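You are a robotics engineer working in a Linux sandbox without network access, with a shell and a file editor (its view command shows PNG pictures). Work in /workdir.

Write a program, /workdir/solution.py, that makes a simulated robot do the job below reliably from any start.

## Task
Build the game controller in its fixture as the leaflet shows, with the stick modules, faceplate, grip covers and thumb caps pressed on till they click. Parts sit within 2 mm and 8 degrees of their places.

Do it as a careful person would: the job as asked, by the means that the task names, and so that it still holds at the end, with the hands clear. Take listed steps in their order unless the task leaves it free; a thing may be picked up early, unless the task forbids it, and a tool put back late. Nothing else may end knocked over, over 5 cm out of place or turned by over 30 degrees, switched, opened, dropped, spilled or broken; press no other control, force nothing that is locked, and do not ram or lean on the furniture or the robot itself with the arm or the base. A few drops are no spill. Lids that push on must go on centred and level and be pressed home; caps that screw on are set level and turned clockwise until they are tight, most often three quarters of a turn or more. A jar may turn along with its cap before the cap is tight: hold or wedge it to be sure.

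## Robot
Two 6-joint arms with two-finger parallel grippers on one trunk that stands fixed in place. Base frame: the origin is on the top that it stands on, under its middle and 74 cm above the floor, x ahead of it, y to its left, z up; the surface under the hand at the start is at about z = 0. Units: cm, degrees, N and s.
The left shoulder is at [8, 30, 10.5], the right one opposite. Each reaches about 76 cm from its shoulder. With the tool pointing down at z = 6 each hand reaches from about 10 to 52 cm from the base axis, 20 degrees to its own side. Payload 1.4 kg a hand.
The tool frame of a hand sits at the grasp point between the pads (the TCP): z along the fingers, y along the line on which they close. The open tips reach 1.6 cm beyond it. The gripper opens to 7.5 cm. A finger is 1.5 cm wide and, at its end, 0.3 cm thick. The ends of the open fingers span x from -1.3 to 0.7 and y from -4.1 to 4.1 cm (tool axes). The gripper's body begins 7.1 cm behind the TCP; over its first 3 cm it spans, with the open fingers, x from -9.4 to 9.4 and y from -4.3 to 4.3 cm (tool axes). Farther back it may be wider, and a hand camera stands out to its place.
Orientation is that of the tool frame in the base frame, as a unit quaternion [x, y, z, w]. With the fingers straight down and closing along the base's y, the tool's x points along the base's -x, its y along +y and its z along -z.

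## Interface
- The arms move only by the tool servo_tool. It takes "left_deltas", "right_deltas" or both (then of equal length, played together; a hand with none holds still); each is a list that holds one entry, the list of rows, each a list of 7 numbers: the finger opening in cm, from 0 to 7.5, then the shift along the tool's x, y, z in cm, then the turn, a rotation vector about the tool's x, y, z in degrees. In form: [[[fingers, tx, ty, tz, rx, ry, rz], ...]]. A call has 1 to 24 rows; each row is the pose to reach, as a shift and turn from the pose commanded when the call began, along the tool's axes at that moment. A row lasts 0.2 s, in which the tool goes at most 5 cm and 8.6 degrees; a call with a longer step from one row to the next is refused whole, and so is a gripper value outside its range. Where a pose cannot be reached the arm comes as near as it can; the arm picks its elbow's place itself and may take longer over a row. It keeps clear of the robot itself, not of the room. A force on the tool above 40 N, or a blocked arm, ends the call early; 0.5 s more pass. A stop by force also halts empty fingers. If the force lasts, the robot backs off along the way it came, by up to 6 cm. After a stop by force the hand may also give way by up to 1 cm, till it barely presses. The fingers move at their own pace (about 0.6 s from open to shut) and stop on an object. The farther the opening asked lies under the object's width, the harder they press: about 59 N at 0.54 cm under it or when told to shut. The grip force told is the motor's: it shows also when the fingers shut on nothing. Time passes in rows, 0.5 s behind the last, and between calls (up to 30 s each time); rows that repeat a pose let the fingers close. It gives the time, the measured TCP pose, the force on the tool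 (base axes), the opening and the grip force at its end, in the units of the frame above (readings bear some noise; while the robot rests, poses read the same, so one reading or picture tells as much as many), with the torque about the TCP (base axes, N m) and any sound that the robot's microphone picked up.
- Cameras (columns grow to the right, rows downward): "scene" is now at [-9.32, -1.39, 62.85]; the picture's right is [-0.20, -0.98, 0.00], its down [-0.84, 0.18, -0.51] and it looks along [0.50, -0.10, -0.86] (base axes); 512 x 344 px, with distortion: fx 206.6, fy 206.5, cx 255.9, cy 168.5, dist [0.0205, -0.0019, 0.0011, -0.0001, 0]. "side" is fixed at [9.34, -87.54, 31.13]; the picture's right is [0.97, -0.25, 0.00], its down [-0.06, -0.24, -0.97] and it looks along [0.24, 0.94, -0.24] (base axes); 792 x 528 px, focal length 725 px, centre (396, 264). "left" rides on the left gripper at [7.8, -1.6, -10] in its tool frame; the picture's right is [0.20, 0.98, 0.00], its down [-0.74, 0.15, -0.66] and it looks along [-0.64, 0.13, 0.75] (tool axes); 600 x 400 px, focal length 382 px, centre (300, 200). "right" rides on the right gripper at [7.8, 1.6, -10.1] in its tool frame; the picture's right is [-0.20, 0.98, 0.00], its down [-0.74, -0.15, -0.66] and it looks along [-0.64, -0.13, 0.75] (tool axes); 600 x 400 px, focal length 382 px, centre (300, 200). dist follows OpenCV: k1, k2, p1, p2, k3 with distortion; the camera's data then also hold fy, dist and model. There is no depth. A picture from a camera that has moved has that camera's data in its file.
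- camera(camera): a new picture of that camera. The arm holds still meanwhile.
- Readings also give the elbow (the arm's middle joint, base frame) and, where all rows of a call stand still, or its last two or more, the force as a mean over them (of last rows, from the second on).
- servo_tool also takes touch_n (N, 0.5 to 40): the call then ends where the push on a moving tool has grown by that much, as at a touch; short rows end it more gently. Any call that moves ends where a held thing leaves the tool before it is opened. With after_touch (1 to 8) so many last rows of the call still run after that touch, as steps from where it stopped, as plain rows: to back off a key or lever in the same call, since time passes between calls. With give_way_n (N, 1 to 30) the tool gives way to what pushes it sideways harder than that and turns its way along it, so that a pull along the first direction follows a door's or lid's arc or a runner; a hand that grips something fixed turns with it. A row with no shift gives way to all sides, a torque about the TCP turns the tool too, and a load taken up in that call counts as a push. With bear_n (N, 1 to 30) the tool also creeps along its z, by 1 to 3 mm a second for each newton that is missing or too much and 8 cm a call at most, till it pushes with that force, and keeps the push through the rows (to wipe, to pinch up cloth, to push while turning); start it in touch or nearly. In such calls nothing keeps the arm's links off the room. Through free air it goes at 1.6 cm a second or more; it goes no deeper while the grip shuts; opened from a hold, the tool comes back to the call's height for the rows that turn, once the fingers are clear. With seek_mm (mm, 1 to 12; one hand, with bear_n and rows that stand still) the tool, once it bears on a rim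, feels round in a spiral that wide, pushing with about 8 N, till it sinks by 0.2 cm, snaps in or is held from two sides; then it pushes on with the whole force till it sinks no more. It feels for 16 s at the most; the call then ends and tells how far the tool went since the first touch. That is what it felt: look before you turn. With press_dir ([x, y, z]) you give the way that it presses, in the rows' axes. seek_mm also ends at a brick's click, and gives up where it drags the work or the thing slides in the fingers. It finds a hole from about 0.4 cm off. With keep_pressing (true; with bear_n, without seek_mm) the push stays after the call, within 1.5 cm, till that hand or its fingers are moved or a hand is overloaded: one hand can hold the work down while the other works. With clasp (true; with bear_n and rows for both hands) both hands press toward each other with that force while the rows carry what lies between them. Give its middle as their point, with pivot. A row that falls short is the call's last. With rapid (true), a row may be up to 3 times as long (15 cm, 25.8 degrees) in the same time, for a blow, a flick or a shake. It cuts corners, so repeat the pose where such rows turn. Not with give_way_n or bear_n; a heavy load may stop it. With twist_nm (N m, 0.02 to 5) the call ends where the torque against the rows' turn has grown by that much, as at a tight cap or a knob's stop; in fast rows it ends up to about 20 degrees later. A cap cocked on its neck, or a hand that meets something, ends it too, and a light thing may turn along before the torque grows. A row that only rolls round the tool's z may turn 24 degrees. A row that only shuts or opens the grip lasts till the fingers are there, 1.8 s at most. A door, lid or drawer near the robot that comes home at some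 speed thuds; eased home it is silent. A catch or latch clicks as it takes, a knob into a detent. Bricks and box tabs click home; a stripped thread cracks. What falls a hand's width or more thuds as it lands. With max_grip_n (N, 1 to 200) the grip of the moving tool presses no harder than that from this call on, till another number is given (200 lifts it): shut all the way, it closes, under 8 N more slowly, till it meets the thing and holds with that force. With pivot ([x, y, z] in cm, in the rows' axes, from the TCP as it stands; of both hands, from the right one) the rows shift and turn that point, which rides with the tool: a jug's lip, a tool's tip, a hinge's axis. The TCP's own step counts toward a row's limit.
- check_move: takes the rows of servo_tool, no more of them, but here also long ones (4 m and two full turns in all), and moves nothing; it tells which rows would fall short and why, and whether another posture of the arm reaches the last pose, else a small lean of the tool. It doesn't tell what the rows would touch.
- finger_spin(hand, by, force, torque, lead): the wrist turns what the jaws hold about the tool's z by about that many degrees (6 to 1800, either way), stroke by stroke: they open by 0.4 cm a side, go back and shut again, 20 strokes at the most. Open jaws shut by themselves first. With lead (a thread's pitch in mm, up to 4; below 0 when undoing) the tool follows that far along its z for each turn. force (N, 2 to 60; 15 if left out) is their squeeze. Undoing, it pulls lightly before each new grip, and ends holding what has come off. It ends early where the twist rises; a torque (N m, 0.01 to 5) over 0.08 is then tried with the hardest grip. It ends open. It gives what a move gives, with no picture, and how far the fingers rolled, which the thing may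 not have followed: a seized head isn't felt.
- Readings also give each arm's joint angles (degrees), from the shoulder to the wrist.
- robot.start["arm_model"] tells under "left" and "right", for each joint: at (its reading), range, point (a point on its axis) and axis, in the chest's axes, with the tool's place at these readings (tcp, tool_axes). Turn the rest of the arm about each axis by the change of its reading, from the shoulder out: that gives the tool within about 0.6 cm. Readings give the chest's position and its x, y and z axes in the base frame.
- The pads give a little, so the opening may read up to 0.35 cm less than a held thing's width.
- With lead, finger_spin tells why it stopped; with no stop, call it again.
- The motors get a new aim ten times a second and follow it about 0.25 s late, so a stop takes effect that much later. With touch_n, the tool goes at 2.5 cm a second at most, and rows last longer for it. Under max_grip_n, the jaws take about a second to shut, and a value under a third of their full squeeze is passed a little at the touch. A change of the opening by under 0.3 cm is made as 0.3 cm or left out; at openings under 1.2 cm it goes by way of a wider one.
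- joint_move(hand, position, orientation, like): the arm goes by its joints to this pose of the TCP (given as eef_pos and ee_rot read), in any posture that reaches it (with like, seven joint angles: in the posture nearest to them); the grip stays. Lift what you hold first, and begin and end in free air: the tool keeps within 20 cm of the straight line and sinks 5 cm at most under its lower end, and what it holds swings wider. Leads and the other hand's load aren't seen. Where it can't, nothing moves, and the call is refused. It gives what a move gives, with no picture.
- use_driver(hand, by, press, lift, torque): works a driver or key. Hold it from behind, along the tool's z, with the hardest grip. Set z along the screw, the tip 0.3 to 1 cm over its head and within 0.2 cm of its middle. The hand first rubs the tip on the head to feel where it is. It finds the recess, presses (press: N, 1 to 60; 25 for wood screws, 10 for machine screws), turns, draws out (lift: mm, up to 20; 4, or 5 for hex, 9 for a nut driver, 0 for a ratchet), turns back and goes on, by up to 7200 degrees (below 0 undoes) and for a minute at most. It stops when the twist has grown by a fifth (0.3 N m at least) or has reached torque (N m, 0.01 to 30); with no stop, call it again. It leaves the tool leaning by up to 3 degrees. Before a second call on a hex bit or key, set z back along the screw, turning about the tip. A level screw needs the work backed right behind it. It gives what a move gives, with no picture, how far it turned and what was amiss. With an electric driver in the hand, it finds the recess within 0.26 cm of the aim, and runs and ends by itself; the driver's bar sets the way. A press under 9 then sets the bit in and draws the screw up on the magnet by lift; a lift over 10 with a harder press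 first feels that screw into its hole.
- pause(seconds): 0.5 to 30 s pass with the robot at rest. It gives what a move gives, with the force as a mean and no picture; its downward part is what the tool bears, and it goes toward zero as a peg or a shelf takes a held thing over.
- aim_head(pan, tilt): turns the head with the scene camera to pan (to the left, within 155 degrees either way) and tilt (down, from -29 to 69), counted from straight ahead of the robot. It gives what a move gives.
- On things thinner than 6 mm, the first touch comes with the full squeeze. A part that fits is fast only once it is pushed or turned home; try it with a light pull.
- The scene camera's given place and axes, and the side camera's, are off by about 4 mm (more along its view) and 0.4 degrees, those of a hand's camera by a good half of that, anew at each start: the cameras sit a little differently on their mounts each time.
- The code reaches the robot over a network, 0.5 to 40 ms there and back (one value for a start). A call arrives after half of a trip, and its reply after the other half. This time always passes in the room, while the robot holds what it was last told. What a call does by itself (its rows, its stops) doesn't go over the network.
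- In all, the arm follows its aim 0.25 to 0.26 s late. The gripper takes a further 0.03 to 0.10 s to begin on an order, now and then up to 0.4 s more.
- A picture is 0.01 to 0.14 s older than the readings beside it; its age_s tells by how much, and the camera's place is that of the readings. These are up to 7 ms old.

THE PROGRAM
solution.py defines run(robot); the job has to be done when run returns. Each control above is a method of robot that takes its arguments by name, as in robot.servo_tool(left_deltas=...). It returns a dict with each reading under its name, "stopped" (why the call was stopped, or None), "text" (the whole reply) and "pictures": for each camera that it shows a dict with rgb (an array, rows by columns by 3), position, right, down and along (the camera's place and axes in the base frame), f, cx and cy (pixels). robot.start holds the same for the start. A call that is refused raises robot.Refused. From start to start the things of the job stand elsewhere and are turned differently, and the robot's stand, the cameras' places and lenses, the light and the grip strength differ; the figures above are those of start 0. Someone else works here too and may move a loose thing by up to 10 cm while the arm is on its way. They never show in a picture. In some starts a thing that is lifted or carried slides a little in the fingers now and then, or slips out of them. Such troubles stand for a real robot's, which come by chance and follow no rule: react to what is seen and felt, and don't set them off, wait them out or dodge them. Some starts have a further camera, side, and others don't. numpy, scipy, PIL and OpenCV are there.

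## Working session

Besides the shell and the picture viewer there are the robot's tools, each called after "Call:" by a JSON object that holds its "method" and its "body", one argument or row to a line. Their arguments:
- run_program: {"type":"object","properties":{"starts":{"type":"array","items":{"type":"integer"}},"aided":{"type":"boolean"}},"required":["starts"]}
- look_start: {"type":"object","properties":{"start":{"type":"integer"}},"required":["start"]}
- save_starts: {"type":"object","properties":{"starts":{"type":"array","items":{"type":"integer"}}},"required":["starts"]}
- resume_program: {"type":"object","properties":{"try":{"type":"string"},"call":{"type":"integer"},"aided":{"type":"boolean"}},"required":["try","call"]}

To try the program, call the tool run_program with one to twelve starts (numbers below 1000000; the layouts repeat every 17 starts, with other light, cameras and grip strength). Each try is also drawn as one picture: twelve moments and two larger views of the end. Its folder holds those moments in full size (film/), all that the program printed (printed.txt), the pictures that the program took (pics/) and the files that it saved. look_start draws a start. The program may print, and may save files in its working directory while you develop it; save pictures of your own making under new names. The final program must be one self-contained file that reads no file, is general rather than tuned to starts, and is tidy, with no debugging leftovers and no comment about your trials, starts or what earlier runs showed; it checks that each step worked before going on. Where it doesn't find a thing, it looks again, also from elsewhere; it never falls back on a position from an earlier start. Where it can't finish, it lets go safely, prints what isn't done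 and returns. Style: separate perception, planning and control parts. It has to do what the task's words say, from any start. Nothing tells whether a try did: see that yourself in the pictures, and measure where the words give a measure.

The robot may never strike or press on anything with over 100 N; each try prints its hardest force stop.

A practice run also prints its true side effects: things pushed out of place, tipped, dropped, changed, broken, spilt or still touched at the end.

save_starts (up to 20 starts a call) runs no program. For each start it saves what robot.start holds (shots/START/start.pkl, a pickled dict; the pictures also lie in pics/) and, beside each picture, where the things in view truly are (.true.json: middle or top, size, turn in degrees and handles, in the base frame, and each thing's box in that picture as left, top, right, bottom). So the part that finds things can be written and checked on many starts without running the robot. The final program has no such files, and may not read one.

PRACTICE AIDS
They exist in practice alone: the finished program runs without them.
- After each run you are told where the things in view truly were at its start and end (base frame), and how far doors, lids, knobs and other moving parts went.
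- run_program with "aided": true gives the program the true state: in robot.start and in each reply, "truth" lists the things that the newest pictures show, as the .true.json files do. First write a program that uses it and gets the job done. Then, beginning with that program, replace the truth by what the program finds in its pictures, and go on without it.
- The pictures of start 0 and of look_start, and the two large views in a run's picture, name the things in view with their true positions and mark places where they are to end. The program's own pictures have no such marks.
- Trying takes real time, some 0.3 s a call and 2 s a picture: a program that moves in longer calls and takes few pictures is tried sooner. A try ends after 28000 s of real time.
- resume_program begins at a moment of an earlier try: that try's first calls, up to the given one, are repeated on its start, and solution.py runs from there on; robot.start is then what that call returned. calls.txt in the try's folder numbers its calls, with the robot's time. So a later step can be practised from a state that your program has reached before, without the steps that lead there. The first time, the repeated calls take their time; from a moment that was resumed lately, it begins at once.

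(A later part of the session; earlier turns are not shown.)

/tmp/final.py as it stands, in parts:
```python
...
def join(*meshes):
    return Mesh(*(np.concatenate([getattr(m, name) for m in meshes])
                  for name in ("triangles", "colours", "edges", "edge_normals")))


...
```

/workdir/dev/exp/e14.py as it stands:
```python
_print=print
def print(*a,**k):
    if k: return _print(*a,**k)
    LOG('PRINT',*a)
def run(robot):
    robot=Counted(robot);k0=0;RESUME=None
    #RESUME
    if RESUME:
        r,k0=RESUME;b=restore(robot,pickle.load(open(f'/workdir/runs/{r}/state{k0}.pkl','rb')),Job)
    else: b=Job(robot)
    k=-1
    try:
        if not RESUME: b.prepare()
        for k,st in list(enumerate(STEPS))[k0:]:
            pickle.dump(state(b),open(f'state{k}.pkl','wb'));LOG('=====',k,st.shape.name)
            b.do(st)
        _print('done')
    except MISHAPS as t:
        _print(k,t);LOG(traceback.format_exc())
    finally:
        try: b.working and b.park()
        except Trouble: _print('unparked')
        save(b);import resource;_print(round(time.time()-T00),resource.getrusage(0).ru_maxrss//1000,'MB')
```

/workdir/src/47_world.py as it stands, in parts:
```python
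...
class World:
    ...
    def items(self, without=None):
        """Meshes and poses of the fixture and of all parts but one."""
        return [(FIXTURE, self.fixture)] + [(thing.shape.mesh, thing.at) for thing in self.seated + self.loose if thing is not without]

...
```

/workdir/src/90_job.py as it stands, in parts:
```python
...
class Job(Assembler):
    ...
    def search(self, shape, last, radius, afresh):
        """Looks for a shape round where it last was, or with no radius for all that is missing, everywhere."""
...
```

```bash
cd /workdir; cat src/70_bench.py src/48_finding.py
```

```text
# =====================================================================================
# Control, part 2: getting about the table and looking at it
# =====================================================================================


class Bench:
    """The two arms and the world. One arm works at a time while the other is parked."""

    def __init__(self, robot):
        self.robot, self.chance = robot, np.random.default_rng(1)
        self.arms = [Arm(robot, side) for side in ("left", "right")]
        self.world, self.working, self.views = None, None, []

    def other(self, arm):
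        return self.arms[arm is self.arms[0]]

    def space(self, arm, without=None):
        return Space(arm, self.other(arm), self.world.heights(without))

    def take_turn(self, arm):
        if self.working not in (None, arm):
            self.park()

    def travel(self, arm, q, opening, hold=None, speed=4.0):
        """Goes to these readings. The fingers get narrower before that, but wider only after it."""
        if opening < arm.opening:
            arm.set_fingers(opening)
        for way in islice(self.space(arm, hold and hold.thing).routes(q, hold.points() if hold else ()), 5):
            missed = arm.would_miss(way)
            if min(missed, default=24) >= 22 and 24 not in missed:
                self.working = arm
                arm.follow(way, speed)
                if opening > arm.opening:
                    arm.set_fingers(opening)
                return
            LOG('would miss', missed)  #D
            if 24 in missed:
                break
        raise Trouble("the %s arm has no free way" % arm.side)

    def go(self, arm, q, opening=OPEN):
        self.take_turn(arm)
        self.travel(arm, q, opening)

    def park(self):
        arm = self.working
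        for _ in range(3):
            try:
                self.travel(arm, arm.park, OPEN, speed=5.0)
                self.working = None
                return
            except Trouble:
                arm.recover(True)
        raise Trouble("the %s arm can't be parked" % arm.side)

    def get_bearings(self):
        """Finds the fixture and the large things with the head camera, looking past the arms, and parks these."""
        heads = [HeadView(self.robot.start["pictures"]["scene"])]
        for arm in self.arms:
            arm.rest()
        for outward, pans in ((-25, (35, -35)), (0, (-35, 35, 0))):
            for arm in self.arms:
                arm.follow([arm.drawn_in(outward)])
            for pan in pans:
                self.robot.aim_head(pan=pan, tilt=52)
                heads.append(HeadView(self.robot.camera(camera="scene")["pictures"]["scene"]))
        score, fixture = max((spot_fixture(head) for head in (heads[0], *heads[-3:])), key=lambda found: found[0])
        if score < 0.4:
            raise Trouble("the fixture was not found")
        tone = measure_table_tone(heads, fixture)
        for head in heads:
            head.table_tone = tone
        self.heads = heads  #D
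        bases = [arm.chain.points[0] for arm in self.arms]
        self.world = World(fixture, backdrop_heights(heads, fixture, bases), bases)
        for arm in self.arms:
            space = self.space(arm)
            for outward in range(5, 45, 5):
                if not space.is_free(arm.drawn_in(outward + 5)):
                    break
                arm.park = arm.drawn_in(outward)
            arm.follow([arm.park])

    def calibrate(self, arm, count=10):
        """Learns an arm's errors from views of the bare fixture in postures that differ widely."""
        calibration, fixture, views = arm.calibration, self.world.fixture, []
        space, turns = self.space(arm), attitudes(range(0, 360, 15), range(-30, 46, 15), (-20, 0, 20))
        tried = []
        while len(views) < count and len(tried) < 3 * count:
            rough = len(views) < 2
            q, tools = viewpoints(arm, space, apply(fixture, (0.5, 0, 2)), (26, 32) if rough else (17, 21, 26), turns)
            steepness = -(tools @ calibration.camera())[:, 2, 2]
            if views:
                merit = 30 * steepness + np.min([np.linalg.norm((q - old) * (1, 1, 1, 1, 1, 0.35), axis=1) for old in tried], 0)
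            else:
                merit = 100 * steepness - 0.3 * np.abs(q[:, 4:] - (90, 0)).sum(1) + self.chance.normal(0, 5 * len(tried), len(q))
            merit -= 1000 * np.maximum(0.45 - steepness, 0) + 1000 * (tools[:, 2, 3] < (9 if rough else 5))
            if not len(q):
                break
            tried.append(q[merit.argmax()])
            try:
                self.go(arm, tried[-1], (OPEN, 4.5, 1.5)[len(views) % 3])
            except Trouble:
                continue
            view = arm.look()
            fit = search_fixture(view, fixture)
            if fit.support > 0.45:
                views.append(view)
                calibration.learn(view.q, view.strain, fixture @ inv(fit.at), carried_doubt(fit.at, fit.covariance))
                calibration.solve()
        if len(views) < 3:
            raise Trouble("the %s hand's camera did not find the fixture" % arm.side)
        calibration.mount = measure_mount(views)
        calibration.solve()
        for view in views:
            view.place()
        calibration.table_tone = measure_table_tone(views, fixture)
        self.views += views

    def look_over(self, points, limit):
        """Takes pictures that together show these points of the table."""
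        plan = plan_survey({arm: self.space(arm) for arm in self.arms}, self.views[0], points, limit, self.chance)
        views = []
        while plan:
            arm, q = plan.pop(np.argmin([np.abs(q - arm.q).max() + 1000 * (arm is not self.working) for arm, q in plan]))
            with suppress(Trouble):
                self.go(arm, q)
                views.append(arm.look())
        return views
# =====================================================================================
# Perception, part 5: finding the trays and the parts
# =====================================================================================

TABLE_TONE = tones_of(TABLE)


def likeness(tones, paints):
    """How well tones agree, from 0 to 1, with a paint or with one paint for each of them, matt or in a sheen."""
    best = 0.0
    for sheen, credit in ((0, 1.0), (35, 0.8)):
        wanted = tones_of(np.add(paints, sheen)) - TABLE_TONE
        colourful = np.hypot(wanted[..., 1] - 0.2, wanted[..., 2])
        miss = tones - wanted
        light = (miss[..., 0] + 0.1 + 0.15 * colourful) / (0.55 + 0.45 * colourful)
        tint = (miss[..., 1] ** 2 + miss[..., 2] ** 2) / (0.12 + 0.38 * colourful) ** 2
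        best = np.maximum(best, credit / (1 + (light ** 2 + tint) ** 3))
    return best


def in_camera(view, items):
    return [(mesh, inv(view.camera) @ at) for mesh, at in items]


def unexplained(view, items):
    """Pixels that show neither the bare table nor a tray nor one of these known things."""
    drawing = Drawing(view, in_camera(view, items), (0, 0, view.width, view.height), view.up)
    drawn = drawing.face > 0
    drawn[drawn] = likeness(view.tones[drawn], drawing.paints[drawing.face[drawn]]) > 0.2
    return view.busy & ~grown(drawn, 2) & ~view.hidden


def level_doubt(at, across, up, lean, turn):
    """Covariance, in a thing's frame, of errors across and up the table, in lean and in turn."""
    return carried_doubt(pose(rotation=at[:3, :3].T), spread(across, across, up, lean, lean, turn))


def locate(views, mesh, expected, doubt, others=(), stages=Fit.FINE, at=None):
    """Pose and covariance of a mesh from several pictures, with its edges' support in each."""
    prior = np.linalg.inv(doubt)
    at = expected if at is None else at
    information, pull, fits = prior.copy(), np.zeros(6), []
    for view in views:
        seen = inv(view.camera) @ at
        camera_doubt = carried_doubt(inv(seen), CAMERA_DOUBT)
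        fit = Fit(view, mesh, seen, np.linalg.inv(information) + camera_doubt, in_camera(view, others), stages)
        gained, pulled = weakened(fit.information, fit.pull, camera_doubt)
        information, pull = information + gained, pull + pulled + gained @ twist_of(inv(expected) @ at)
        at = expected @ step_of(np.linalg.solve(information, pull))
        fits.append(fit)
    return at, np.linalg.inv(information), fits


def best_views(views, points, count):
    """The views that show most of these points from nearest by."""
    middle = points.mean(0)
    merits = np.array([view.sample(view.hidden, points)[1].mean() ** 3 * view.quality(middle)
                       / np.linalg.norm(view.camera[:3, 3] - middle) for view in views])
    return [views[k] for k in np.argsort(-merits)[:count] if merits[k] > 0.25 * merits.max()]


def find_trays(views):
    """Poses of the trays: where the pictures have a tray's colour within a tray's outline, but not round it."""
    votes, weights = np.zeros((2,) + GROUND.shape[:2], np.float32)
    for view in views:
        labels, shown = view.sample(view.surfaces, GROUND + (0, 0, TRAY_FLOOR))
        weight = shown * view.quality(GROUND)
        votes += weight * np.array([0, -1, 1])[labels]
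        weights += weight
    votes /= weights + 0.1
    x, y = np.mgrid[-32:33, -32:33] * COARSE
    scores = []
    for yaw in range(-90, 90, 3):
        beyond = (np.abs(apply(flat(yaw=-yaw), np.dstack([x, y, 0 * x]))[..., :2]) - np.ptp(TRAY.points, axis=0)[:2] / 2).max(-1)
        within, around = beyond < 0, (beyond > 0) & (beyond < 1.5)
        scores.append(cv2.filter2D(votes, -1, (within / within.sum() - around / around.sum()).astype(np.float32)))
    trays = []
    for column, row in peaks(np.max(scores, 0), 3, 36):
        options = np.array(scores)[:, row, column]
        if options.max() > 0.7:
            at = flat(*GROUND[row, column], -90 + 3 * options.argmax())
            for stages in (Fit.ROUGH, Fit.FINE):
                at = locate(best_views(views, apply(at, TRAY.points), 5), TRAY, at, spread(0.4, 0.4, 0.01, 0.02, 0.02, 2), (), stages)[0]
            trays.append(at)
    return trays


def line_directions(image, faint):
    """Each pixel's edge direction, as a vector at twice its angle. That is of unit length unless the edge is faint."""
    x, y = (cv2.Sobel(image, -1, *axis) / 8 for axis in ((1, 0), (0, 1)))
    return np.dstack([(x * x - y * y).sum(2), 2 * (x * y).sum(2)]) / ((x * x + y * y).sum(2, keepdims=True) + faint ** 2)


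class Patch:
    """The piece of a view round a place, shrunk, with maps of how like a shape's paints it looks."""

    def __init__(self, view, fresh, shape, place):
        local = apply(inv(view.camera), place)
        length = shape.size * view.f / local[2]
        self.view, self.shape, self.scale = view, shape, min(1.0, max(20.0, 4 * shape.size) / length)
        side = int(2.6 * length * self.scale) + 8
        corner = view.project(local) - side / 2 / self.scale
        self.window, self.f, self.centre = (0, 0, side, side), view.f * self.scale, (view.centre - corner) * self.scale
        shrink = np.c_[self.scale * np.eye(2), -corner * self.scale]
        tones, fresh, self.shown, distinct = (cv2.warpAffine(layer.astype(np.float32), shrink, (side, side)) for layer in
                                              (view.tones, fresh, ~view.hidden, (view.surfaces == 0) | (view.tones[..., 0] < -0.3)))
        self.likes = np.array([likeness(tones, paint) * fresh for paint in shape.paints], np.float32)
        self.beyond = self.likes.max(0) * distinct
        self.lines = fresh[..., None] * line_directions(tones * np.float32((1, 2, 2)), 0.04)

    project, rays = View.project, View.rays

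    def match(self, at, slide=True):
        """How well a drawing at this pose matches, at its best shift, and the pose so shifted."""
        seen = inv(self.view.camera) @ at
        drawing = Drawing(self, [(self.shape.mesh, seen)], self.window, self.view.up)
        drawn = drawing.face > 0
        ring = grown(drawn, 3) & ~grown(drawn, 1)
        if not drawn.any():
            return 0.0, at
        x, y, width, height = cv2.boundingRect(ring.astype(np.uint8))
        box = np.s_[y:y + height, x:x + width]

        def summed(image, mask):
            return cv2.matchTemplate(image if slide else image[box], mask[box].astype(np.float32), cv2.TM_CCORR)

        paint = np.abs(drawing.paints[:, None] - self.shape.paints).sum(-1).argmin(1)[drawing.face]
        drawn &= ~drawing.mirrors[drawing.face]
        within = sum(summed(like, drawn & (paint == k)) for k, like in enumerate(self.likes))
        score = (within / np.maximum(summed(self.shown, drawn), 0.6 * drawn.sum())
                 - summed(self.beyond, ring) / np.maximum(summed(self.shown, ring), 0.6 * ring.sum()))
        if slide:
            relief = np.dstack([drawing.face > 0, 0.4 * drawing.normals[drawing.face], drawing.paints[drawing.face] / 200])
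            lines = line_directions(cv2.GaussianBlur(relief.astype(np.float32), (0, 0), 0.7), 0.1)
            score = 0.5 * score + summed(self.lines, lines) / (lines ** 2).sum()
        _, best, _, (column, row) = cv2.minMaxLoc(score)
        if not slide:
            return best, at
        middle = apply(at, self.shape.middle)
        pixel = self.view.project(apply(seen, self.shape.middle)) + np.array([column - x, row - y]) / self.scale
        return best, pose(self.view.point_at(pixel, middle[2]) - middle) @ at


class Search:
    """Looks for parts in some pictures, among what the known things don't explain."""

    STEP = 0.25

    def __init__(self, world, views, without=None, near=None, radius=None):
        self.world, self.views, self.without, self.floors = world, views, without, world.floors()
        known = world.items(without) + [(TRAY_RIM, tray) for tray in world.trays]
        self.fresh = {view: unexplained(view, known) for view in views}
        low, high = ((0, -75), (72, 75)) if near is None else (near[:2] - radius, near[:2] + radius)
        x, y = np.mgrid[low[0]:high[0]:self.STEP, low[1]:high[1]:self.STEP]
        self.grid = np.dstack([x, y, 0 * x])
        self.grid[..., 2] = self.floors[cells_of(self.grid)] + 0.8
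        self.allowed = (world.backdrop[cells_of(self.grid, COARSE)] < 2.5) & (world.mounts[cells_of(self.grid)] == 0)
        self.weights, self.samples = np.zeros(x.shape), []
        for view in views:
            layers, shown = view.sample(np.dstack([view.tones, self.fresh[view]]), self.grid)
            weight = shown * view.quality(self.grid)
            self.weights += weight
            chosen = (weight > 0) & (layers[..., 3] > 0)
            self.samples.append((chosen, layers[chosen, :3], weight[chosen]))

    def places(self, shape, count):
        """Places where the pictures agree on a blot of a shape's paints and size."""
        heat = np.zeros(self.weights.shape)
        for chosen, tones, weight in self.samples:
            heat[chosen] += weight * np.max([likeness(tones, paint) for paint in shape.paints], 0)
        heat /= self.weights + 0.15
        width = np.sqrt(shape.extent[:2].prod()) / self.STEP
        heat = cv2.morphologyEx(cv2.GaussianBlur(heat, (0, 0), 0.3 * width), cv2.MORPH_TOPHAT, disc(int(width) + 3))
        heat = (heat - cv2.GaussianBlur(heat, (0, 0), width)) * self.allowed
        found = peaks(heat, count, int(0.6 * shape.size / self.STEP) + 2)
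        return [self.grid[row, column] for column, row in found if heat[row, column] > max(0.04, 0.15 * heat.max())]

    def resting(self, shape, at, firmly=True):
        """The pose set down on what lies under it, and how far the part may be from that."""
        under = self.floors[cells_of(apply(at, np.vstack([shape.hull, (shape.hull + shape.middle) / 2])))]
        at = flat(z=np.median(under) + shape.stand * firmly - lowest(at, shape.hull)) @ at
        if not firmly:
            return at, level_doubt(at, 0.5, 0.5, 12, 10)
        if shape.stand:
            return at, level_doubt(at, 0.5, 0.6, 3, 8)
        return at, level_doubt(at, 0.5, *((0.05, 0.3) if np.ptp(under) < 0.1 else (0.3, 12)), 8)

    def assess(self, shape, expected, doubt, views):
        """The thing that results from fitting a shape near a pose."""
        middle = apply(expected, shape.middle)
        others = neighbours(self.world, middle, shape.size + 2, self.without)
        at = locate(views[:1], shape.mesh, expected, doubt, others, Fit.ROUGH if shape.size > 4 else Fit.FINE)[0]
        at, doubt, fits = locate(views, shape.mesh, expected, doubt, others, at=at)
        scores = [fit.support + Patch(view, self.fresh[view], shape, middle).match(view.camera @ fit.at, False)[0]
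                  for view, fit in zip(views, fits)]
        middle = apply(at, shape.middle)
        mirages = sum(mirage.shape is shape and np.linalg.norm(mirage.middle - middle) < 2.5 for mirage in self.world.mirages)
        return Thing(shape, at, doubt, np.mean(scores) / 2 * (self.world.mounts[cells_of(middle)] == 0) - 0.08 * mirages)

    def recognise(self, shape, place, rests, firmly=True):
        """The likeliest thing of this shape at a place, lying in one of these ways."""
        views = best_views(self.views, place + 0.4 * (shape.hull - shape.middle) @ np.diag([1, 1, 0]), 3)
        if not views:
            return Thing(shape, flat(*place[:2]) @ rests[0])
        patch, options = Patch(views[0], self.fresh[views[0]], shape, place), []
        for rest in rests:
            period = 360 // len(shape.turns) if abs(rest[2, 2]) > 0.999 else 360
            for yaw in range(0, period, 8 if shape.size > 10 else 15):
                options.append(patch.match(self.resting(shape, flat(*place[:2], 0, yaw) @ rest, firmly)[0]))
        options.sort(key=lambda option: -option[0])
        chosen = [options[0][1]]
        for score, at in options:
            if score > max(0.25, options[0][0] - 0.2) and all(turned_apart(shape, at, other) > 35 - shape.size for other in chosen):
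                chosen.append(at)
        things = [self.assess(shape, *self.resting(shape, at, firmly), views) for at in chosen[:min(3 + len(rests), 12)]]
        return max(things, key=lambda thing: thing.score + 0.06 * (tilt_of(thing.at) < 30) - 0.12 * (tilt_of(thing.at) > 150))

    def examine(self, shape, place):
        """The likeliest thing of this shape at a place, however it lies."""
        thing = self.recognise(shape, place, shape.rests)
        if thing.score < 0.68:
            leaning = self.recognise(shape, place, shape.tumbles, False)
            if leaning.score > thing.score + 0.08:
                return leaning
        return thing


def overlap(one, other):
    """Whether two things can't both be there."""
    return any((np.abs(apply(inv(a.at), b.middle) - a.shape.middle) < a.shape.extent / 2 + 0.2 + 1.5 * np.abs(a.at[2, :3])).all()
               for a, b in ((one, other), (other, one)))


def identify(world, views, wanted, near=None, radius=None):
    """Adds to the world those of the wanted shapes that the pictures show: large ones and upright ones first.

    Poor matches are kept as hints.
    """
    wanted = list(wanted)
    for smallest, rests, least in ((5, 1, 0.5), (0, 1, 0.62), (0, 1, 0.52), (0, None, 0.45)):
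        shapes = {shape: wanted.count(shape) for shape in wanted if shape.size > smallest}
        if not shapes:
            continue
        search = Search(world, views, None, near, radius)
        found = [search.recognise(shape, place, shape.rests[:rests]) for shape, count in shapes.items()
                 for place in search.places(shape, count + (6 if least > 0.6 or smallest else 14))]
        for thing in sorted(found, key=lambda thing: -thing.score):
            if thing.score > least and thing.shape in wanted and not any(overlap(thing, other) for other in world.loose):
                world.loose.append(thing)
                wanted.remove(thing.shape)
            elif thing.score > 0.15 and rests is None:
                world.hints.append(thing)
    return wanted
```

```bash
cd /workdir; cat dev/e14.py 2>/dev/null | head -120; cat dev/mk2.sh; cat dev/rep.sh; cat dev/low.py
```

```text
#!/bin/bash
(cat /workdir/src/*.py; echo "import pickle,time,sys,os"; for f in "$@"; do cat /workdir/dev/exp/$f.py; done) > /workdir/solution.py
# usage: rep.sh NNN  - short digest of troubles in each run
for r in /workdir/runs/$1_*; do echo "## $(basename $r)"; awk '/=====/{k=$3} /TROUBLE|SEARCHED|SLID|leant|snap.*xx|Error/{ if($2=="SEARCHED") s=$2" "$3; else if($2=="SLID") s="SLID"; else {s=substr($0,index($0,$3),48)}; printf "%s@%s %s; ",k,$1,s} END{print ""}' $r/log.txt | cut -c1-${2:-600}; done
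import sys,re,glob,collections
T=collections.defaultdict(list)
for f in [f for a in sys.argv[1:] for f in sorted(glob.glob(f'/workdir/runs/{a}*/log.txt'))]:
    for l in open(f):
        if '=====' in l: n=l.split()[-1] if 'button' not in l else l.split()[-2]
        m=re.search(r'LOWERED \[(.*?)\] (.*)',l)
        if m: T[n,float(m[2])].append(float(m[1].split()[2]))
for (n,e),v in T.items(): print(n,e,' '.join(f'{x*100:.0f}' for x in sorted(v)))
```

```bash
cd /workdir; cat src/50_space.py src/47_world.py
```

```text
# =====================================================================================
# Planning, part 1: the room that the arms have
# =====================================================================================

DOWN = np.diag([-1.0, 1.0, -1.0])
PART_HEIGHT, OPEN = 2.0, 7.5


def finger_points():
    points = []
    for z in (TIP, 1.2, 0.8, 0.3, -0.3, -1.2, -2.2, -3.3, -5.2, -7.6):
        back, front, inner, outer = (np.interp(z, FINGER_SECTIONS[:, 0], column) for column in FINGER_SECTIONS.T[1:])
        count = 2 + int((front - back) / (0.35 if z > -1 else 1.2))
        points += [(x, y, z) for x in np.linspace(back, front, count) for y in (inner, outer)]
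    return np.array(points)


FINGER_POINTS = finger_points()
BODY_POINTS = np.array([(x, y, z) for z in (-7.1, -10.0, -13.0) for x in np.linspace(-9.4, 4.6, 6) for y in (-4.3, 0, 4.3)]
                       + [(x, y, z) for x, z in ((7.8, -8.5), (9.4, -10.0), (7.8, -11.6)) for y in (-3.0, 0, 3.0)])
HAND_BALLS = np.array([(x, y, -6.6, 1.1) for x in (-7, 0) for y in (-3.05, 3.05)] + [(0, 0, 0, 2.9), (-4.5, 0, -17, 3.6)])


def hand_points(opening):
    one = FINGER_POINTS + (0, opening / 2, 0)
    return np.vstack([one, one * (1, -1, 1)])


class Space:
    """One arm's room: the table's height map, grown by margins for fingers, hand and links, and the robot's body."""

    def __init__(self, arm, other, heights):
        coarse = heights.reshape(CELLS[0] // 5, 5, CELLS[1] // 5, 5).max((1, 3))
        self.close = cv2.dilate(heights, disc(2)), CELL
        self.near = cv2.dilate(coarse, disc(2)), COARSE
        self.far = cv2.dilate(coarse, disc(9)), COARSE
        tool, joints, _ = other.chain.forward(other.park)
        spine = np.vstack([joints[0] * (1, 1, 0), joints[1:4], tool[:3, 3]])
        self.arm, self.capsules = arm, [(np.zeros(3), np.array([0, 0, TALL]), 2.0), *zip(spine, spine[1:], (5, 5, 5, 11))]

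    @staticmethod
    def over(layer, points):
        """How far the lowest of each set of points is above a layer."""
        heights, size = layer
        return (points[..., 2] - heights[cells_of(points, size)]).min(-1)

    def gaps(self, q, tools, openings):
        """Roughly how far the arm keeps from the robot's body; far below zero if its bulk meets the things."""
        read, joints, _ = self.arm.chain.forward(q)
        links = np.concatenate([joints[..., 2:, :], (joints[..., 1:3, :] + joints[..., 2:4, :]) / 2], -2)
        balls = np.vstack([HAND_BALLS, np.r_[self.arm.calibration.mount[:3, 3] - (0.3, 0, 1), 2.1]])
        apart = np.multiply.outer(openings, np.r_[np.sign(HAND_BALLS[:, 1]), 0] / 2)
        hand = carried(read, balls[:, :3]) + apart[..., None] * read[..., None, :3, 1]
        base, shoulder, elbow = (joints[..., k:k + 1, :] for k in range(3))
        gaps = [distances(hand, a, b) - radius - balls[:, 3] for a, b, radius in
                [(base * (1, 1, 0), shoulder, 4.6), (shoulder, elbow, 4.7)] + self.capsules]
        gaps += [distances(links, a, b) - radius - 4.0 for a, b, radius in self.capsules]
        clear = (self.over(self.near, carried(tools, BODY_POINTS)) > 1.0) & (self.over(self.far, links) > 5.0)
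        return np.where(clear, np.concatenate(gaps, -1).min(-1), -TALL)

    def is_free(self, q, opening=OPEN, load=(), margin=1.2):
        """Whether the arm, with the points of a load in its hand, has room to travel at these readings."""
        tools = self.arm.calibration.tool(q)
        points = carried(tools, np.vstack([hand_points(opening)[::3], *load]))
        room = np.minimum(self.over(self.near, points), points[..., 2].min(-1) - PART_HEIGHT)
        return (room > margin) & (self.gaps(q, tools, opening) > 2.5 * margin - 2)

    def routes(self, goal, load):
        """Ways to a goal through free air, as joint waypoints, the plainest first."""
        arm = self.arm

        def raised(q, height):
            lifted, reached = arm.calibration.joints(flat(z=height) @ arm.calibration.tool(q))
            return [lifted] if reached else []

        def drawn_in(q):
            return [np.r_[q[0], arm.park[1:5], q[5]]]

        def ways():
            yield []
            for height in (2, 4, 8):
                yield from (raised(arm.q, height) + raised(goal, height), raised(arm.q, height), raised(goal, height))
            for out, back in product(([], raised(arm.q, 3)), ([], raised(goal, 3))):
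                for between in (drawn_in(arm.q), drawn_in(goal), drawn_in(arm.q) + drawn_in(goal)):
                    yield out + between + back
            chance = np.random.default_rng(0)
            for k in range(400):
                near = [q + chance.uniform(0, 0.8) * (drawn_in(q)[0] - q) + chance.normal(0, 10, 6) for q in (arm.q, goal)]
                yield raised(arm.q, 2)[:k % 2] + list(np.clip(near, arm.chain.low + 5, arm.chain.high - 5)) + raised(goal, 2)[:k // 2 % 2]

        for way in ways():
            stops = np.array([arm.q, *way, goal])
            path = np.vstack([np.linspace(a, b, 2 + int(np.abs(b - a).max() / 1.5)) for a, b in zip(stops, stops[1:])])
            places = arm.calibration.tool(path)[:, :3, 3]
            from_ends = np.minimum(*(np.linalg.norm(places - places[k], axis=1) for k in (0, -1)))
            free = self.is_free(path, arm.width, load, np.minimum(from_ends / 4, 1.5))
            leaving = np.logical_and.accumulate(~free & (places[:, 2] - places[0, 2] >= 0.7 * from_ends))
            if (free | leaving | (from_ends < 1.0)).all():
                yield list(stops[1:])


def attitudes(yaws, pitches, rolls=(0,)):
    """Tool orientations: turned from pointing down, and leaning away from the camera by the pitch."""
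    return np.array([rot((0, 0, yaw)) @ rot((0, -pitch, 0)) @ rot((roll, 0, 0)) @ DOWN
                     for yaw in yaws for pitch in pitches for roll in rolls])


def viewpoints(arm, space, point, distances, turns, row=0.18):
    """Readings and tool poses at which the hand's camera has a point in front of the fingers."""
    sight = apply(arm.calibration.camera(), np.outer(distances, unit(np.array([0.0, -row, 1.0]))))
    tools = np.tile(np.eye(4), (len(turns), len(sight), 1, 1))
    tools[..., :3, :3] = turns[:, None]
    tools[..., :3, 3] = point - sight @ np.swapaxes(turns, 1, 2)
    q, reached = arm.calibration.joints(tools.reshape(-1, 4, 4))
    q, tools = q[reached], tools.reshape(-1, 4, 4)[reached]
    free = space.is_free(q)
    return q[free], tools[free]


def shown_well(view, cameras, points):
    """How well, from 0 to 1, cameras like this view's show points on the table."""
    offsets = points - cameras[:, None, :3, 3]
    local = offsets @ cameras[:, :3, :3]
    x, y = np.moveaxis(np.clip(view.project(local), 0, (view.width - 1, view.height - 1)).astype(int), -1, 0)
    masked = grown(view.hidden | np.pad(np.zeros((view.height - 2, view.width - 2), bool), 1, constant_values=True), 12)
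    return ~masked[y, x] * looks_from(-offsets)


def plan_survey(spaces, view, points, limit, chance):
    """Arms and readings for views that together show these points, each from two sides."""
    turns = attitudes(range(0, 360, 30), (-50, -35, -20, -5, 10), (-25, 0, 25))
    options, quality = [], []
    for (arm, space), point in product(spaces.items(), chance.permutation(points)[:70]):
        q, tools = viewpoints(arm, space, point, (22, 28, 34), turns[chance.random(len(turns)) < 0.4], row=0.3)
        cameras = tools @ arm.calibration.camera()
        chosen = chance.permutation(np.flatnonzero((cameras[:, 2, 2] < -0.5) & (tools[:, 2, 3] > 6)))[:10]
        options += [(arm, each) for each in q[chosen]]
        quality.append(shown_well(view, cameras[chosen], points))
    quality, need, plan = np.concatenate(quality), np.full(len(points), 2.0), []
    while options and len(plan) < limit:
        gains = (need ** 2 - np.maximum(need - quality, 0) ** 2).sum(1)
        best = gains.argmax()
        if gains[best] < 0.025 * len(points):
            break
        plan.append(options[best])
        need, quality[best] = np.maximum(need - quality[best], 0), 0
    return plan
# =====================================================================================
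# Perception, part 4: the map of the table
# =====================================================================================

CELL, CORNER, CELLS = 0.1, np.array([-15.0, -80.0]), (950, 1600)
COARSE = 5 * CELL
GROUND = np.dstack([*(np.mgrid[:CELLS[0] // 5, :CELLS[1] // 5] + 0.5) * COARSE + CORNER[:, None, None], np.zeros((190, 320))])
TALL = 60.0


def cells_of(points, size=CELL):
    index = ((points[..., :2] - CORNER) / size).astype(int)
    return tuple(np.clip(index[..., k], 0, round(CELLS[k] * CELL / size) - 1) for k in (0, 1))


def raise_to(heights, mesh, at):
    """Raises a height map to the top of a mesh."""
    above = 1000.0
    view = View({"rgb": np.zeros((1, 1, 3)), "f": above / CELL, "cx": 0.0, "cy": 0.0})
    rows, columns = cells_of(apply(at, mesh.points))
    x0, x1, y0, y1 = rows.min(), rows.max() + 1, columns.min(), columns.max() + 1
    camera = pose((*(CORNER + CELL * np.array([x0, y0])), above), np.array([[0, 1, 0], [1, 0, 0], [0, 0, -1]]))
    drawing = Drawing(view, [(mesh, inv(camera) @ at)], (0, 0, y1 - y0, x1 - x0), camera[2, :3])
    top = above - drawing.depth(drawing.face, np.dstack(np.mgrid[:x1 - x0, :y1 - y0][::-1]))
    heights[x0:x1, y0:y1] = np.maximum(heights[x0:x1, y0:y1], top)


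def opened(mask, cells):
    return cv2.morphologyEx(mask.astype(np.uint8), cv2.MORPH_OPEN, disc(cells)) > 0


def backdrop_heights(heads, fixture, bases):
    """Coarse heights of whatever is much larger than a part, from where the head can't see the table.

    Such things may rise steeply from their near edge, as the leaflets do, till the table shows behind
    them. Beyond the table's sides and far edge there may be walls.
    """
    bare = [opened(head.surfaces > 0, 1) for head in heads]

    def seen_through(height):
        return np.any([np.logical_and(*head.sample(mask, GROUND + (0, 0, height))) for head, mask in zip(heads, bare)], 0)

    known = seen_through(0)
    _, patches, stats, _ = cv2.connectedComponentsWithStats(opened(known, 3).astype(np.uint8))
    cells = cv2.findNonZero(((stats[patches, cv2.CC_STAT_AREA] > 400) & (patches > 0)).astype(np.uint8))
    table = cv2.fillConvexPoly(np.zeros(known.shape, np.uint8), cv2.convexHull(np.vstack([cells, cells * np.int32((1, 0))])), 1)
    known |= (np.abs(apply(inv(fixture), GROUND)[..., :2]) < (9, 12)).all(-1) | (GROUND[..., 0] < 2)
    for base in bases:
        known |= np.linalg.norm(GROUND[..., :2] - base[:2], axis=-1) < 17
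    large = cv2.morphologyEx((~known).astype(np.uint8), cv2.MORPH_OPEN, np.ones((21, 21)))
    run = np.zeros(large.shape)
    for row in range(1, len(run)):
        run[row] = large[row] * (run[row - 1] + COARSE)
    heights = np.minimum(2.0 * np.maximum(run - 0.5, 0), TALL)
    for height in range(30, 2, -1):
        heights = np.where(seen_through(height), np.minimum(heights, height), heights)
    return np.where(cv2.erode(table, disc(4)) > 0, heights, TALL).astype(np.float32)


class Thing:
    """A part with its pose, that pose's covariance in the part's own frame, and how well it matched."""

    def __init__(self, shape, at, doubt=None, score=0.0):
        self.shape, self.at, self.doubt, self.score = shape, at, doubt, score

    @property
    def middle(self):
        return apply(self.at, self.shape.middle)


class World:
    """Where the things are, in a frame that is tied to the head's first sight of the fixture.

    Mounts are the heights of fixed things. Hints are poor matches, and mirages are matches that the hand did not find.
    """

    def __init__(self, fixture, backdrop, bases):
        self.fixture, self.backdrop, self.mounts = fixture, backdrop, np.zeros(CELLS, np.float32)
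        raise_to(self.mounts, join(post(2.0, 0, TALL, STEEL), post(6.0, 0, 1.5, STEEL)), flat())
        for base in bases:
            raise_to(self.mounts, prism(rect(*both(3.8), *both(10.3)), 0, 0.6, STEEL), flat(*base[:2]))
        self.trays, self.loose, self.seated, self.hints, self.mirages = [], [], [], [], []

    def items(self, without=None):
        """Meshes and poses of the fixture and of all parts but one."""
        return [(FIXTURE, self.fixture)] + [(thing.shape.mesh, thing.at) for thing in self.seated + self.loose if thing is not without]

    def assembly(self):
        """The fixture with what is seated in it, as one mesh in its frame."""
        return join(FIXTURE, *(thing.shape.mesh.moved(inv(self.fixture) @ thing.at) for thing in self.seated))

    def floors(self):
        """Height map of what a loose part can lie on."""
        heights = np.zeros(CELLS, np.float32)
        for mesh, at in [(TRAY, tray) for tray in self.trays] + self.items()[:1 + len(self.seated)]:
            raise_to(heights, mesh, at)
        return heights

    def heights(self, without=None):
        """Height map of everything but one thing. Before any part is found, one may lie anywhere."""
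        heights = np.maximum(np.kron(self.backdrop, np.ones((5, 5), np.float32)), self.mounts)
        for mesh, at in [(TRAY, tray) for tray in self.trays] + self.items(without):
            raise_to(heights, mesh, at)
        return heights if self.loose or self.seated else np.maximum(heights, 2.6)

    def search_area(self, arms):
        """Points 2 cm apart on the table around the fixture, within reach of an arm."""
        points = GROUND[::4, ::4][self.backdrop[::4, ::4] == 0]
        reach = np.min([np.linalg.norm(points[:, :2] - arm.chain.points[0, :2], axis=1) for arm in arms], 0)
        return points[(reach > 6) & (reach < 66) & (points[:, 0] > 3) & (np.linalg.norm(points - self.fixture[:3, 3], axis=1) < 48)]
```

```bash
cd /workdir; cat dev/exp/e14.py; grep -n "LOWERED\|=====\|CHECK\|PUSH\|TROUBLE\|SEARCHED" runs/033_start61/log.txt | sed -n 1,50p | cut -c1-170
```

```text
_print=print
def print(*a,**k):
    if k: return _print(*a,**k)
    LOG('PRINT',*a)
def run(robot):
    robot=Counted(robot);k0=0;RESUME=None
    #RESUME
    if RESUME:
        r,k0=RESUME;b=restore(robot,pickle.load(open(f'/workdir/runs/{r}/state{k0}.pkl','rb')),Job)
    else: b=Job(robot)
    k=-1
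    try:
        if not RESUME: b.prepare()
        for k,st in list(enumerate(STEPS))[k0:]:
            pickle.dump(state(b),open(f'state{k}.pkl','wb'));LOG('=====',k,st.shape.name)
            b.do(st)
        _print('done')
    except MISHAPS as t:
        _print(k,t);LOG(traceback.format_exc())
    finally:
        try: b.working and b.park()
        except Trouble: _print('unparked')
        save(b);import resource;_print(round(time.time()-T00),resource.getrusage(0).ru_maxrss//1000,'MB')
2:169 ===== 0 rumble motor
28:203 LOWERED [-0.05  0.04  0.04  0.99  1.17 -0.27] 0.43 [0. 0.]
29:207 CHECK 0.73 0.78 [-0.01  0.03 -0.   -0.7  -0.86 -0.19] [0.73]
30:207 ===== 1 rumble motor
69:259 LOWERED [0.01 0.01 0.29 0.98 0.03 0.46] 0.43 [0. 0.]
70:263 CHECK 0.69 0.74 [-0.   -0.01  0.02  0.03 -0.48  0.33] [0.69]
71:263 ===== 2 battery pack
120:321 LOWERED [-0.01  0.03  0.2   0.04  4.27  0.13] 0.48 [0. 0.]
121:325 CHECK 0.94 0.77 [-0.02  0.04  0.02  0.13  0.7   0.06] [0.94]
122:325 ===== 3 shoulder button
183:424 LOWERED [ 0.01 -0.05  0.53 -0.73  0.86  0.31] 0.71 [0. 0.]
211:456 LOWERED [-0.02  0.    0.53 -0.11  0.15 -0.48] 0.71 [-0.01  0.03]
226:476 LOWERED [-0.02 -0.02  0.53 -0.72  0.6   0.39] 0.71 [ 0.03 -0.  ]
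259:513 LOWERED [-0.02 -0.01  0.54 -0.49  0.44  0.66] 0.71 [0.02 0.02]
269:529 LOWERED [ 0.01 -0.01  0.54 -0.51  0.71  0.6 ] 0.71 [0.03 0.01]
270:533 CHECK 0.62 0.99 [ -0.    -0.06   0.28 -25.58   4.34   1.82] [0.35 0.29 0.16 0.3  0.52 0.27]
273:546 PUSH [-0.17  0.61 -0.06]
275:548 PUSHED False [ 0.08  0.75 -0.69]
276:551 CHECK 0.32 0.77 [-0.02  0.01 -0.22 -0.27 -1.8   2.66] [0.32 0.24 0.19 0.15 0.27 0.27]
278:557 CHECK 0.34 0.46 [ -0.06  -0.02   0.45   3.79 -10.62   5.23] [0.16 0.07 0.04 0.01 0.11 0.16]
279:557 CHECK 0.39 0.91 [-0.07 -0.02 -0.07 -4.77  0.93 -2.15] [0.17 0.31 0.21 0.19 0.21 0.16]
280:572 SEARCHED 13 [array([31.84, 30.03,  0.78]), array([41.  , -4.14,  0.78])] []
294:597 TROUBLE the fingers missed the shoulder button
351:694 LOWERED [ 0.01 -0.03 -0.04  1.09  1.07 -0.33] 0.71 [0. 0.]
352:698 CHECK 0.66 0.77 [-0.02  0.   -0.02 -0.2   4.18  0.43] [0.66 0.62]
353:698 ===== 4 shoulder button
389:747 LOWERED [ 0.   -0.07  0.02  0.82  0.56  0.06] 0.71 [0. 0.]
390:751 CHECK 0.73 0.65 [-0.01  0.   -0.02  0.3   4.51  0.03] [0.73 0.69]
391:751 ===== 5 circuit board
427:799 LOWERED [-0.02  0.05  0.41  0.35  0.65 -0.03] 1.03 [0. 0.]
428:803 CHECK 0.79 0.76 [-0.01  0.06  0.04  0.15  0.2   0.09] [0.79 0.71]
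429:803 ===== 6 orange stick module
432:807 TROUBLE the left arm has no free way
438:819 TROUBLE the orange stick module is not seen where it was
458:857 LOWERED [-0.02  0.04  0.12  0.68  0.48 -0.12] 0.3 [0. 0.]
462:862 ===== 7 purple stick module
476:886 TROUBLE the fingers missed the purple stick module
501:926 LOWERED [-0.03  0.    0.09 -0.68  0.28 -0.05] 0.3 [0. 0.]
505:931 ===== 8 left grip cover
537:979 LOWERED [-0.02  0.02  0.12  0.64  0.65 -0.11] 0.45 [0. 0.]
541:984 ===== 9 right grip cover
569:1030 LOWERED [-0.06 -0.19  0.16 -7.36  0.61 -0.13] 0.45 [0. 0.]
574:1036 ===== 10 faceplate
617:1094 LOWERED [ 0.01 -0.01  0.08 -0.42  0.05  0.09] 0.45 [0. 0.]
622:1100 ===== 11 yellow face button
655:1147 LOWERED [-0.03  0.    1.09 -0.18  1.09 -1.14] 1.29 [0. 0.]
663:1158 LOWERED [-0.07 -0.03  0.43 -0.3   2.23 -1.49] 1.29 [ 0.03 -0.  ]
664:1162 CHECK 0.92 0.8 [-0.    0.    0.05 -0.18 -0.04 -0.03] [0.92 0.81 0.77]
665:1162 ===== 12 green face button
688:1202 LOWERED [ 0.   -0.    1.06  0.7  -1.01  0.73] 1.29 [0. 0.]
```

```bash
cd /workdir; grep -n "LOWERED\|=====\|CHECK\|PUSH\|TROUBLE\|SEARCHED\|inspect\|MOVE" runs/033_start85/log.txt | sed -n 1,60p | cut -c1-170; python3 - <<'E'
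import re,glob,collections
T=collections.defaultdict(list)
for f in sorted(glob.glob('/workdir/runs/02[6-9]*/log.txt')+glob.glob('/workdir/runs/033*/log.txt')):
    for l in open(f):
        if '=====' in l: n=l.split()[-1] if 'button' not in l else l.split()[-2]
        m=re.search(r'LOWERED \[(.*?)\] (\S*)',l)
        if m: T[n,float(m[2])].append(float(m[1].split()[2]))
for (n,e),v in T.items(): print(n,e,' '.join(f'{x*100:.0f}' for x in sorted(v)))
E
```

```text
2:170 ===== 0 rumble motor
5:174 TROUBLE the left arm has no free way
8:175 TROUBLE the left arm has no free way
9:178 inspect 0.78 [-0.01  0.2   0.  ] 0.1
10:180 MOVE left 2.2 [19.44 21.35  0.72] pitch 0 w 1.6 3.8 gap 3.4 0 
26:203 LOWERED [-0.06  0.03  0.05  1.07  0.7   0.43] 0.43 [0. 0.]
27:207 CHECK 0.74 0.77 [-0.01  0.02 -0.   -0.48 -0.64  0.38] [0.74]
28:207 ===== 1 rumble motor
29:213 inspect 0.83 [-0.15  0.14 -0.01] 0.1
30:214 MOVE left 4.0 [26.01 31.64  0.72] pitch -10 w 1.6 3.8 gap 7.5 0 
50:240 LOWERED [-0.03  0.03  0.25  0.88  0.03 -0.55] 0.43 [0. 0.]
51:244 CHECK 0.81 0.8 [ 0.   -0.01  0.05 -0.6  -0.02  0.68] [0.81]
52:244 ===== 2 battery pack
53:252 inspect 0.89 [ 0.04  0.01 -0.01] 0.2
54:253 MOVE right 3.7 [ 43.25 -12.55   0.47] pitch 0 w 4.6 6.8 gap 16.4 0 
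86:288 LOWERED [-0.03 -0.04  0.2  -0.84  0.38  0.19] 0.48 [0. 0.]
87:292 CHECK 0.96 0.77 [-0.    0.01 -0.01 -0.16  0.52  0.21] [0.96]
88:292 ===== 3 shoulder button
89:300 inspect 0.87 [0.19 0.21 0.01] 0.0
90:301 MOVE left 6.8 [49.94  5.87  0.79] pitch 10 w 1.33 3.5 gap 17.9 0 [19.88 -0.03]
103:337 inspect 0.82 [-0.14 -0.08  0.08] 0.1
104:338 MOVE right 1.6 [19.57 -0.15  0.8 ] pitch 0 w 1.33 3.5 gap 10.7 0 
139:384 LOWERED [-0.   -0.03  0.59 -0.73  0.48  0.1 ] 0.71 [0. 0.]
163:409 LOWERED [-0.04  0.06  0.29 -0.78  0.74 -0.31] 0.71 [0.   0.03]
164:413 CHECK 0.74 0.97 [-0.06  0.02 -0.02 -0.09  4.88  0.35] [0.74 0.68]
165:413 ===== 4 shoulder button
166:421 inspect 0.22 [ 0.28 -2.33  0.39] 0.0
167:431 SEARCHED 13 [array([49.94, 30.64,  0.78])] []
168:437 inspect 0.81 [ 0.11  0.18 -0.09] 90.0
169:438 MOVE left 23.6 [50.05 30.82  0.69] pitch 20 w 2.42 4.6 gap 18.3 0 [19.62  4.03]
181:471 inspect 0.82 [ 0.42  0.68 -0.34] 0.1
182:472 MOVE right 1.2 [19.85  4.67  0.8 ] pitch -10 w 1.33 3.5 gap 5.2 0 
205:500 LOWERED [-0.03  0.    0.   -0.85  0.85 -0.44] 0.71 [0. 0.]
206:504 CHECK 0.78 0.98 [-0.03  0.   -0.07  0.53  4.19 -0.06] [0.78 0.73]
207:504 ===== 5 circuit board
208:512 inspect 0.75 [-0.14 -0.03 -0.1 ] 0.2
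209:513 MOVE left 3.5 [41.6  16.17  1.59] pitch 0 w 4.33 6.5 gap 20.0 0 
255:568 LOWERED [0.01 0.05 0.46 0.57 0.54 0.1 ] 1.03 [0. 0.]
256:572 CHECK 0.83 0.77 [-0.    0.05  0.05  0.22 -0.05 -0.06] [0.83 0.75]
257:572 ===== 6 orange stick module
258:581 inspect 0.74 [ 0.17  0.12 -0.02] 0.1
259:582 MOVE right 2.0 [46.78 -0.92  0.59] pitch -10 w 1.58 3.8 gap 18.6 0 
284:616 LOWERED [-0.04 -0.03  0.11 -0.08  1.31  0.46] 0.3 [0. 0.]
288:621 ===== 7 purple stick module
289:628 inspect 0.83 [ 0.09 -0.04 -0.  ] 0.2
290:629 MOVE right 1.1 [ 18.14 -13.59   0.6 ] pitch -10 w 1.58 3.8 gap 7.4 0 
317:668 LOWERED [-0.06 -0.01  0.23 -0.17  0.97 -0.38] 0.3 [0. 0.]
360:716 LOWERED [-0.03 -0.13 -0.19 -1.17  0.73  0.88] 0.3 [0.03 0.  ]
405:763 LOWERED [-0.15  0.   -0.36 -1.1   2.14  0.83] 0.3 [0.01 0.03]
451:814 LOWERED [-0.05 -0.18 -0.42 -1.53  2.08  0.65] 0.3 [ 0.03 -0.  ]
481:846 LOWERED [-0.14 -0.03 -0.4  -0.37  2.18  0.06] 0.3 [0.01 0.03]
486:852 TROUBLE the purple stick module does not go in
491:873 inspect 0.8 [ 0.01 -0.03  0.84] 0.2
492:874 MOVE right 4.0 [21.64 -4.91  0.59] pitch 10 w 1.58 3.8 gap 12.6 0 
519:913 LOWERED [ 0.01  0.01  0.1  -0.64  0.81 -0.58] 0.3 [0. 0.]
523:918 ===== 8 left grip cover
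524:927 inspect 0.84 [-0.24 -0.02  0.01] 0.1
525:928 MOVE left 5.2 [33.31 20.16  1.3 ] pitch -10 w 3.75 6.0 gap 12.8 0 [15.24 -0.04]
535:960 inspect 0.89 [ 0.06 -0.16 -0.08] 0.1
536:961 MOVE right 1.1 [15.26 -0.34  0.92] pitch 0 w 3.75 6.0 gap 7.0 0 
motor 0.43 2 3 4 4 5 6 6 9 10 10 13 13 14 14 15 15 16 17 18 20 20 21 21 22 22 22 22 23 24 24 24 24 24 25 25 25 26 26 26 28 29 29 29 29 34 37 38 39 40 69 73 73 83 88
pack 0.48 3 16 16 18 18 18 20 20 20 23 23 24 24 25 26 29 30 30 31 35 35 36 37 41 42 43 43 44 48 55 58
shoulder 0.71 -19 -12 -11 -8 -8 -7 -6 -6 -5 -4 -3 -3 -3 -3 -2 0 0 0 0 0 2 5 5 6 7 11 14 15 16 21 22 22 23 26 29 32 46 48 51 51 51 53 53 53 54 54 55 55 58 59 65 69 69 70 70 73 74 139 140 143 152 152 153 153 156 156 156 156 157 157 157 158
board 1.03 33 37 38 38 41 44 44 45 45 46 48 48 49 51 54 54 55 108 110 110
module 0.3 -42 -40 -36 -19 3 4 5 6 6 6 6 6 7 7 7 8 8 9 9 10 10 11 11 11 11 11 12 12 12 13 13 14 14 15 15 16 17 23 24
cover 0.45 4 8 8 10 10 11 12 12 12 12 13 15 15 15 16 16 16 16 17 18 18 18 18 18 18 19 19 20 20 20 21 22 22 24 24 27 30
faceplate 0.45 5 5 6 6 7 7 7 7 8 8 9 9 11 11 11 11 13 62 83 85
face 1.29 3 16 24 25 29 31 32 32 33 35 36 37 37 41 42 43 43 43 44 44 45 47 47 47 47 48 49 49 50 50 52 53 54 54 55 56 56 57 57 57 58 58 59 60 60 63 63 63 64 64 65 66 66 67 68 68 69 69 72 75 77 96 99 101 103 104 105 105 106 107 107 108 109 113 123 127
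centre 1.25 24 28 31 34 35 35 35 39 40 43 46 51 52 56 98 107
pad 1.29 1 3 3 14 22 25 26 28 29 36 42 74 102 103 103 105 105 105 106 107 110 110 112 124 136
cap 0.7 -13 -10 -8 -7 -6 -6 -6 -6 -4 -4 -3 -1 -1 -1 -0 1 2 2 4 4 5 7 7 8 9 10 10 13 13 13 15 16 19 20 23 48
```

```bash
cd /workdir; python3 - <<'E'
import re,glob,collections
for f in sorted(glob.glob('/workdir/runs/02[4-9]*/log.txt')+glob.glob('/workdir/runs/03*/log.txt')):
    seq=[];n='';h=''
    def flush():
        if len(seq)>1 and seq[0][2]<seq[0][3]+0.12: print(f.split('/')[3],n,h,' | '.join(f'{x:.2f} {y:.2f} {z:.2f}' for x,y,z,e in seq))
        seq.clear()
    for l in open(f):
        if '=====' in l: flush(); n=' '.join(l.split()[3:5])
        if ' hold ' in l:
            flush(); m=re.search(r'\[(.*?)\]',l); h=np_=[float(v) for v in m[1].split()[:3]]
        m=re.search(r'LOWERED \[(.*?)\] (\S*)',l)
        if m: seq.append([float(v) for v in m[1].split()[:3]]+[float(m[2])])
E
```

```text
024_start35 battery pack [0.08, 0.01, 0.03] 0.01 -0.01 0.50 | 0.01 0.04 0.53 | 0.02 0.00 0.50
026_start38 rumble motor [0.06, 0.02, 0.02] -0.05 0.11 0.34 | -0.04 0.11 0.20
026_start38 direction pad [0.01, 0.01, 0.01] -0.08 -0.03 1.36 | 0.03 -0.00 0.74
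026_start41 battery pack [-0.06, 0.0, -0.02] -0.01 0.01 0.41 | -0.02 0.01 0.48 | -0.02 -0.05 0.43
026_start48 rumble motor [0.11, 0.02, 0.09] -0.03 -0.14 0.40 | -0.05 -0.14 0.39 | -0.05 -0.13 0.37
027_start43 yellow face [-0.01, 0.01, 0.0] 0.01 0.09 1.27 | -0.02 0.02 0.72
027_start44 rumble motor [-0.03, 0.01, -0.06] -0.05 0.06 0.38 | 0.01 0.03 0.26
027_start45 shoulder button [0.06, -0.02, -0.07] 0.06 -0.20 0.55 | -0.02 0.03 -0.06
027_start47 shoulder button [-0.08, 0.02, 0.01] -0.06 0.31 -0.03 | -0.06 0.28 -0.03 | -0.03 0.05 0.14
027_start47 circuit board [0.04, -0.01, -0.02] -0.04 -0.20 1.10 | -0.01 0.04 0.38
027_start47 left grip [0.04, 0.01, -0.08] -0.01 -0.09 0.27 | -0.03 -0.10 0.20 | -0.02 -0.13 0.21
027_start47 red face [0.03, -0.0, 0.26] -0.11 0.23 1.23 | 0.03 -0.00 1.04
027_start50 shoulder button [0.06, 0.01, 0.01] -0.16 -0.07 0.73 | -0.03 0.06 0.05
027_start50 circuit board [-0.07, -0.01, 0.0] -0.10 0.16 1.08 | -0.02 0.01 0.54
027_start57 shoulder button [0.06, 0.01, -0.1] -0.25 -0.23 0.74 | -0.00 -0.00 0.16
027_start57 orange thumb [-0.04, 0.01, 0.29] 0.00 0.34 0.23 | -0.05 0.85 -0.06 | -0.10 0.30 -0.13
027_start57 orange thumb [-0.21, -0.01, 0.17] -0.06 0.16 0.09 | -0.07 0.16 0.10 | -0.07 0.15 0.10
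027_start65 battery pack [-0.01, -0.02, 0.02] -0.04 -0.04 0.42 | -0.02 -0.01 0.43 | -0.03 0.01 0.44
033_start53 red face [0.03, -0.02, 0.03] 0.00 0.01 1.03 | 0.05 -0.01 0.31
033_start61 shoulder button [0.05, -0.03, 0.0] 0.01 -0.05 0.53 | -0.02 0.00 0.53 | -0.02 -0.02 0.53 | -0.02 -0.01 0.54 | 0.01 -0.01 0.54
033_start61 yellow face [0.01, -0.02, 0.08] -0.03 0.00 1.09 | -0.07 -0.03 0.43
033_start61 green face [-0.08, -0.01, -0.14] 0.00 -0.00 1.06 | 0.02 -0.01 0.54
033_start61 red face [0.07, -0.02, 0.02] -0.00 -0.01 1.07 | 0.04 -0.04 0.49
033_start61 direction pad [-0.03, -0.01, -0.22] -0.03 0.05 1.12 | -0.06 -0.02 1.05 | 0.00 0.03 1.10 | -0.04 -0.00 1.07 | -0.03 0.01 1.10
033_start74 battery pack [0.16, 0.01, -0.03] -0.04 0.04 0.37 | -0.04 0.03 0.20
033_start74 circuit board [0.06, 0.01, -0.02] -0.14 -0.13 1.10 | -0.03 0.04 0.49
033_start82 shoulder button [-0.23, 0.01, -0.06] 0.24 0.24 0.69 | 0.14 0.13 0.69 | 0.14 0.13 0.70 | 0.20 0.14 0.70 | 0.11 0.04 0.65
033_start82 shoulder button [-0.01, -0.06, 0.02] -0.04 0.01 0.51 | -0.00 0.03 0.48 | -0.00 0.00 0.51 | -0.01 0.03 -0.12
033_start82 green face [0.1, -0.05, -0.01] -0.01 0.03 1.01 | 0.02 -0.03 0.50
033_start82 direction pad [-0.01, -0.05, -0.04] -0.08 0.12 1.24 | -0.06 -0.05 0.28
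033_start85 shoulder button [0.09, -0.02, 0.04] -0.00 -0.03 0.59 | -0.04 0.06 0.29
033_start85 purple stick [0.3, -0.03, 0.24] -0.06 -0.01 0.23 | -0.03 -0.13 -0.19 | -0.15 0.00 -0.36 | -0.05 -0.18 -0.42 | -0.14 -0.03 -0.40
033_start85 green face [0.03, -0.02, 0.0] 0.02 0.01 0.99 | -0.00 -0.01 0.96
033_start85 direction pad [-0.03, -0.02, 0.01] -0.01 -0.05 1.03 | 0.02 -0.02 1.05 | 0.00 -0.05 1.02 | 0.03 -0.02 1.05 | -0.00 -0.04 1.03
```

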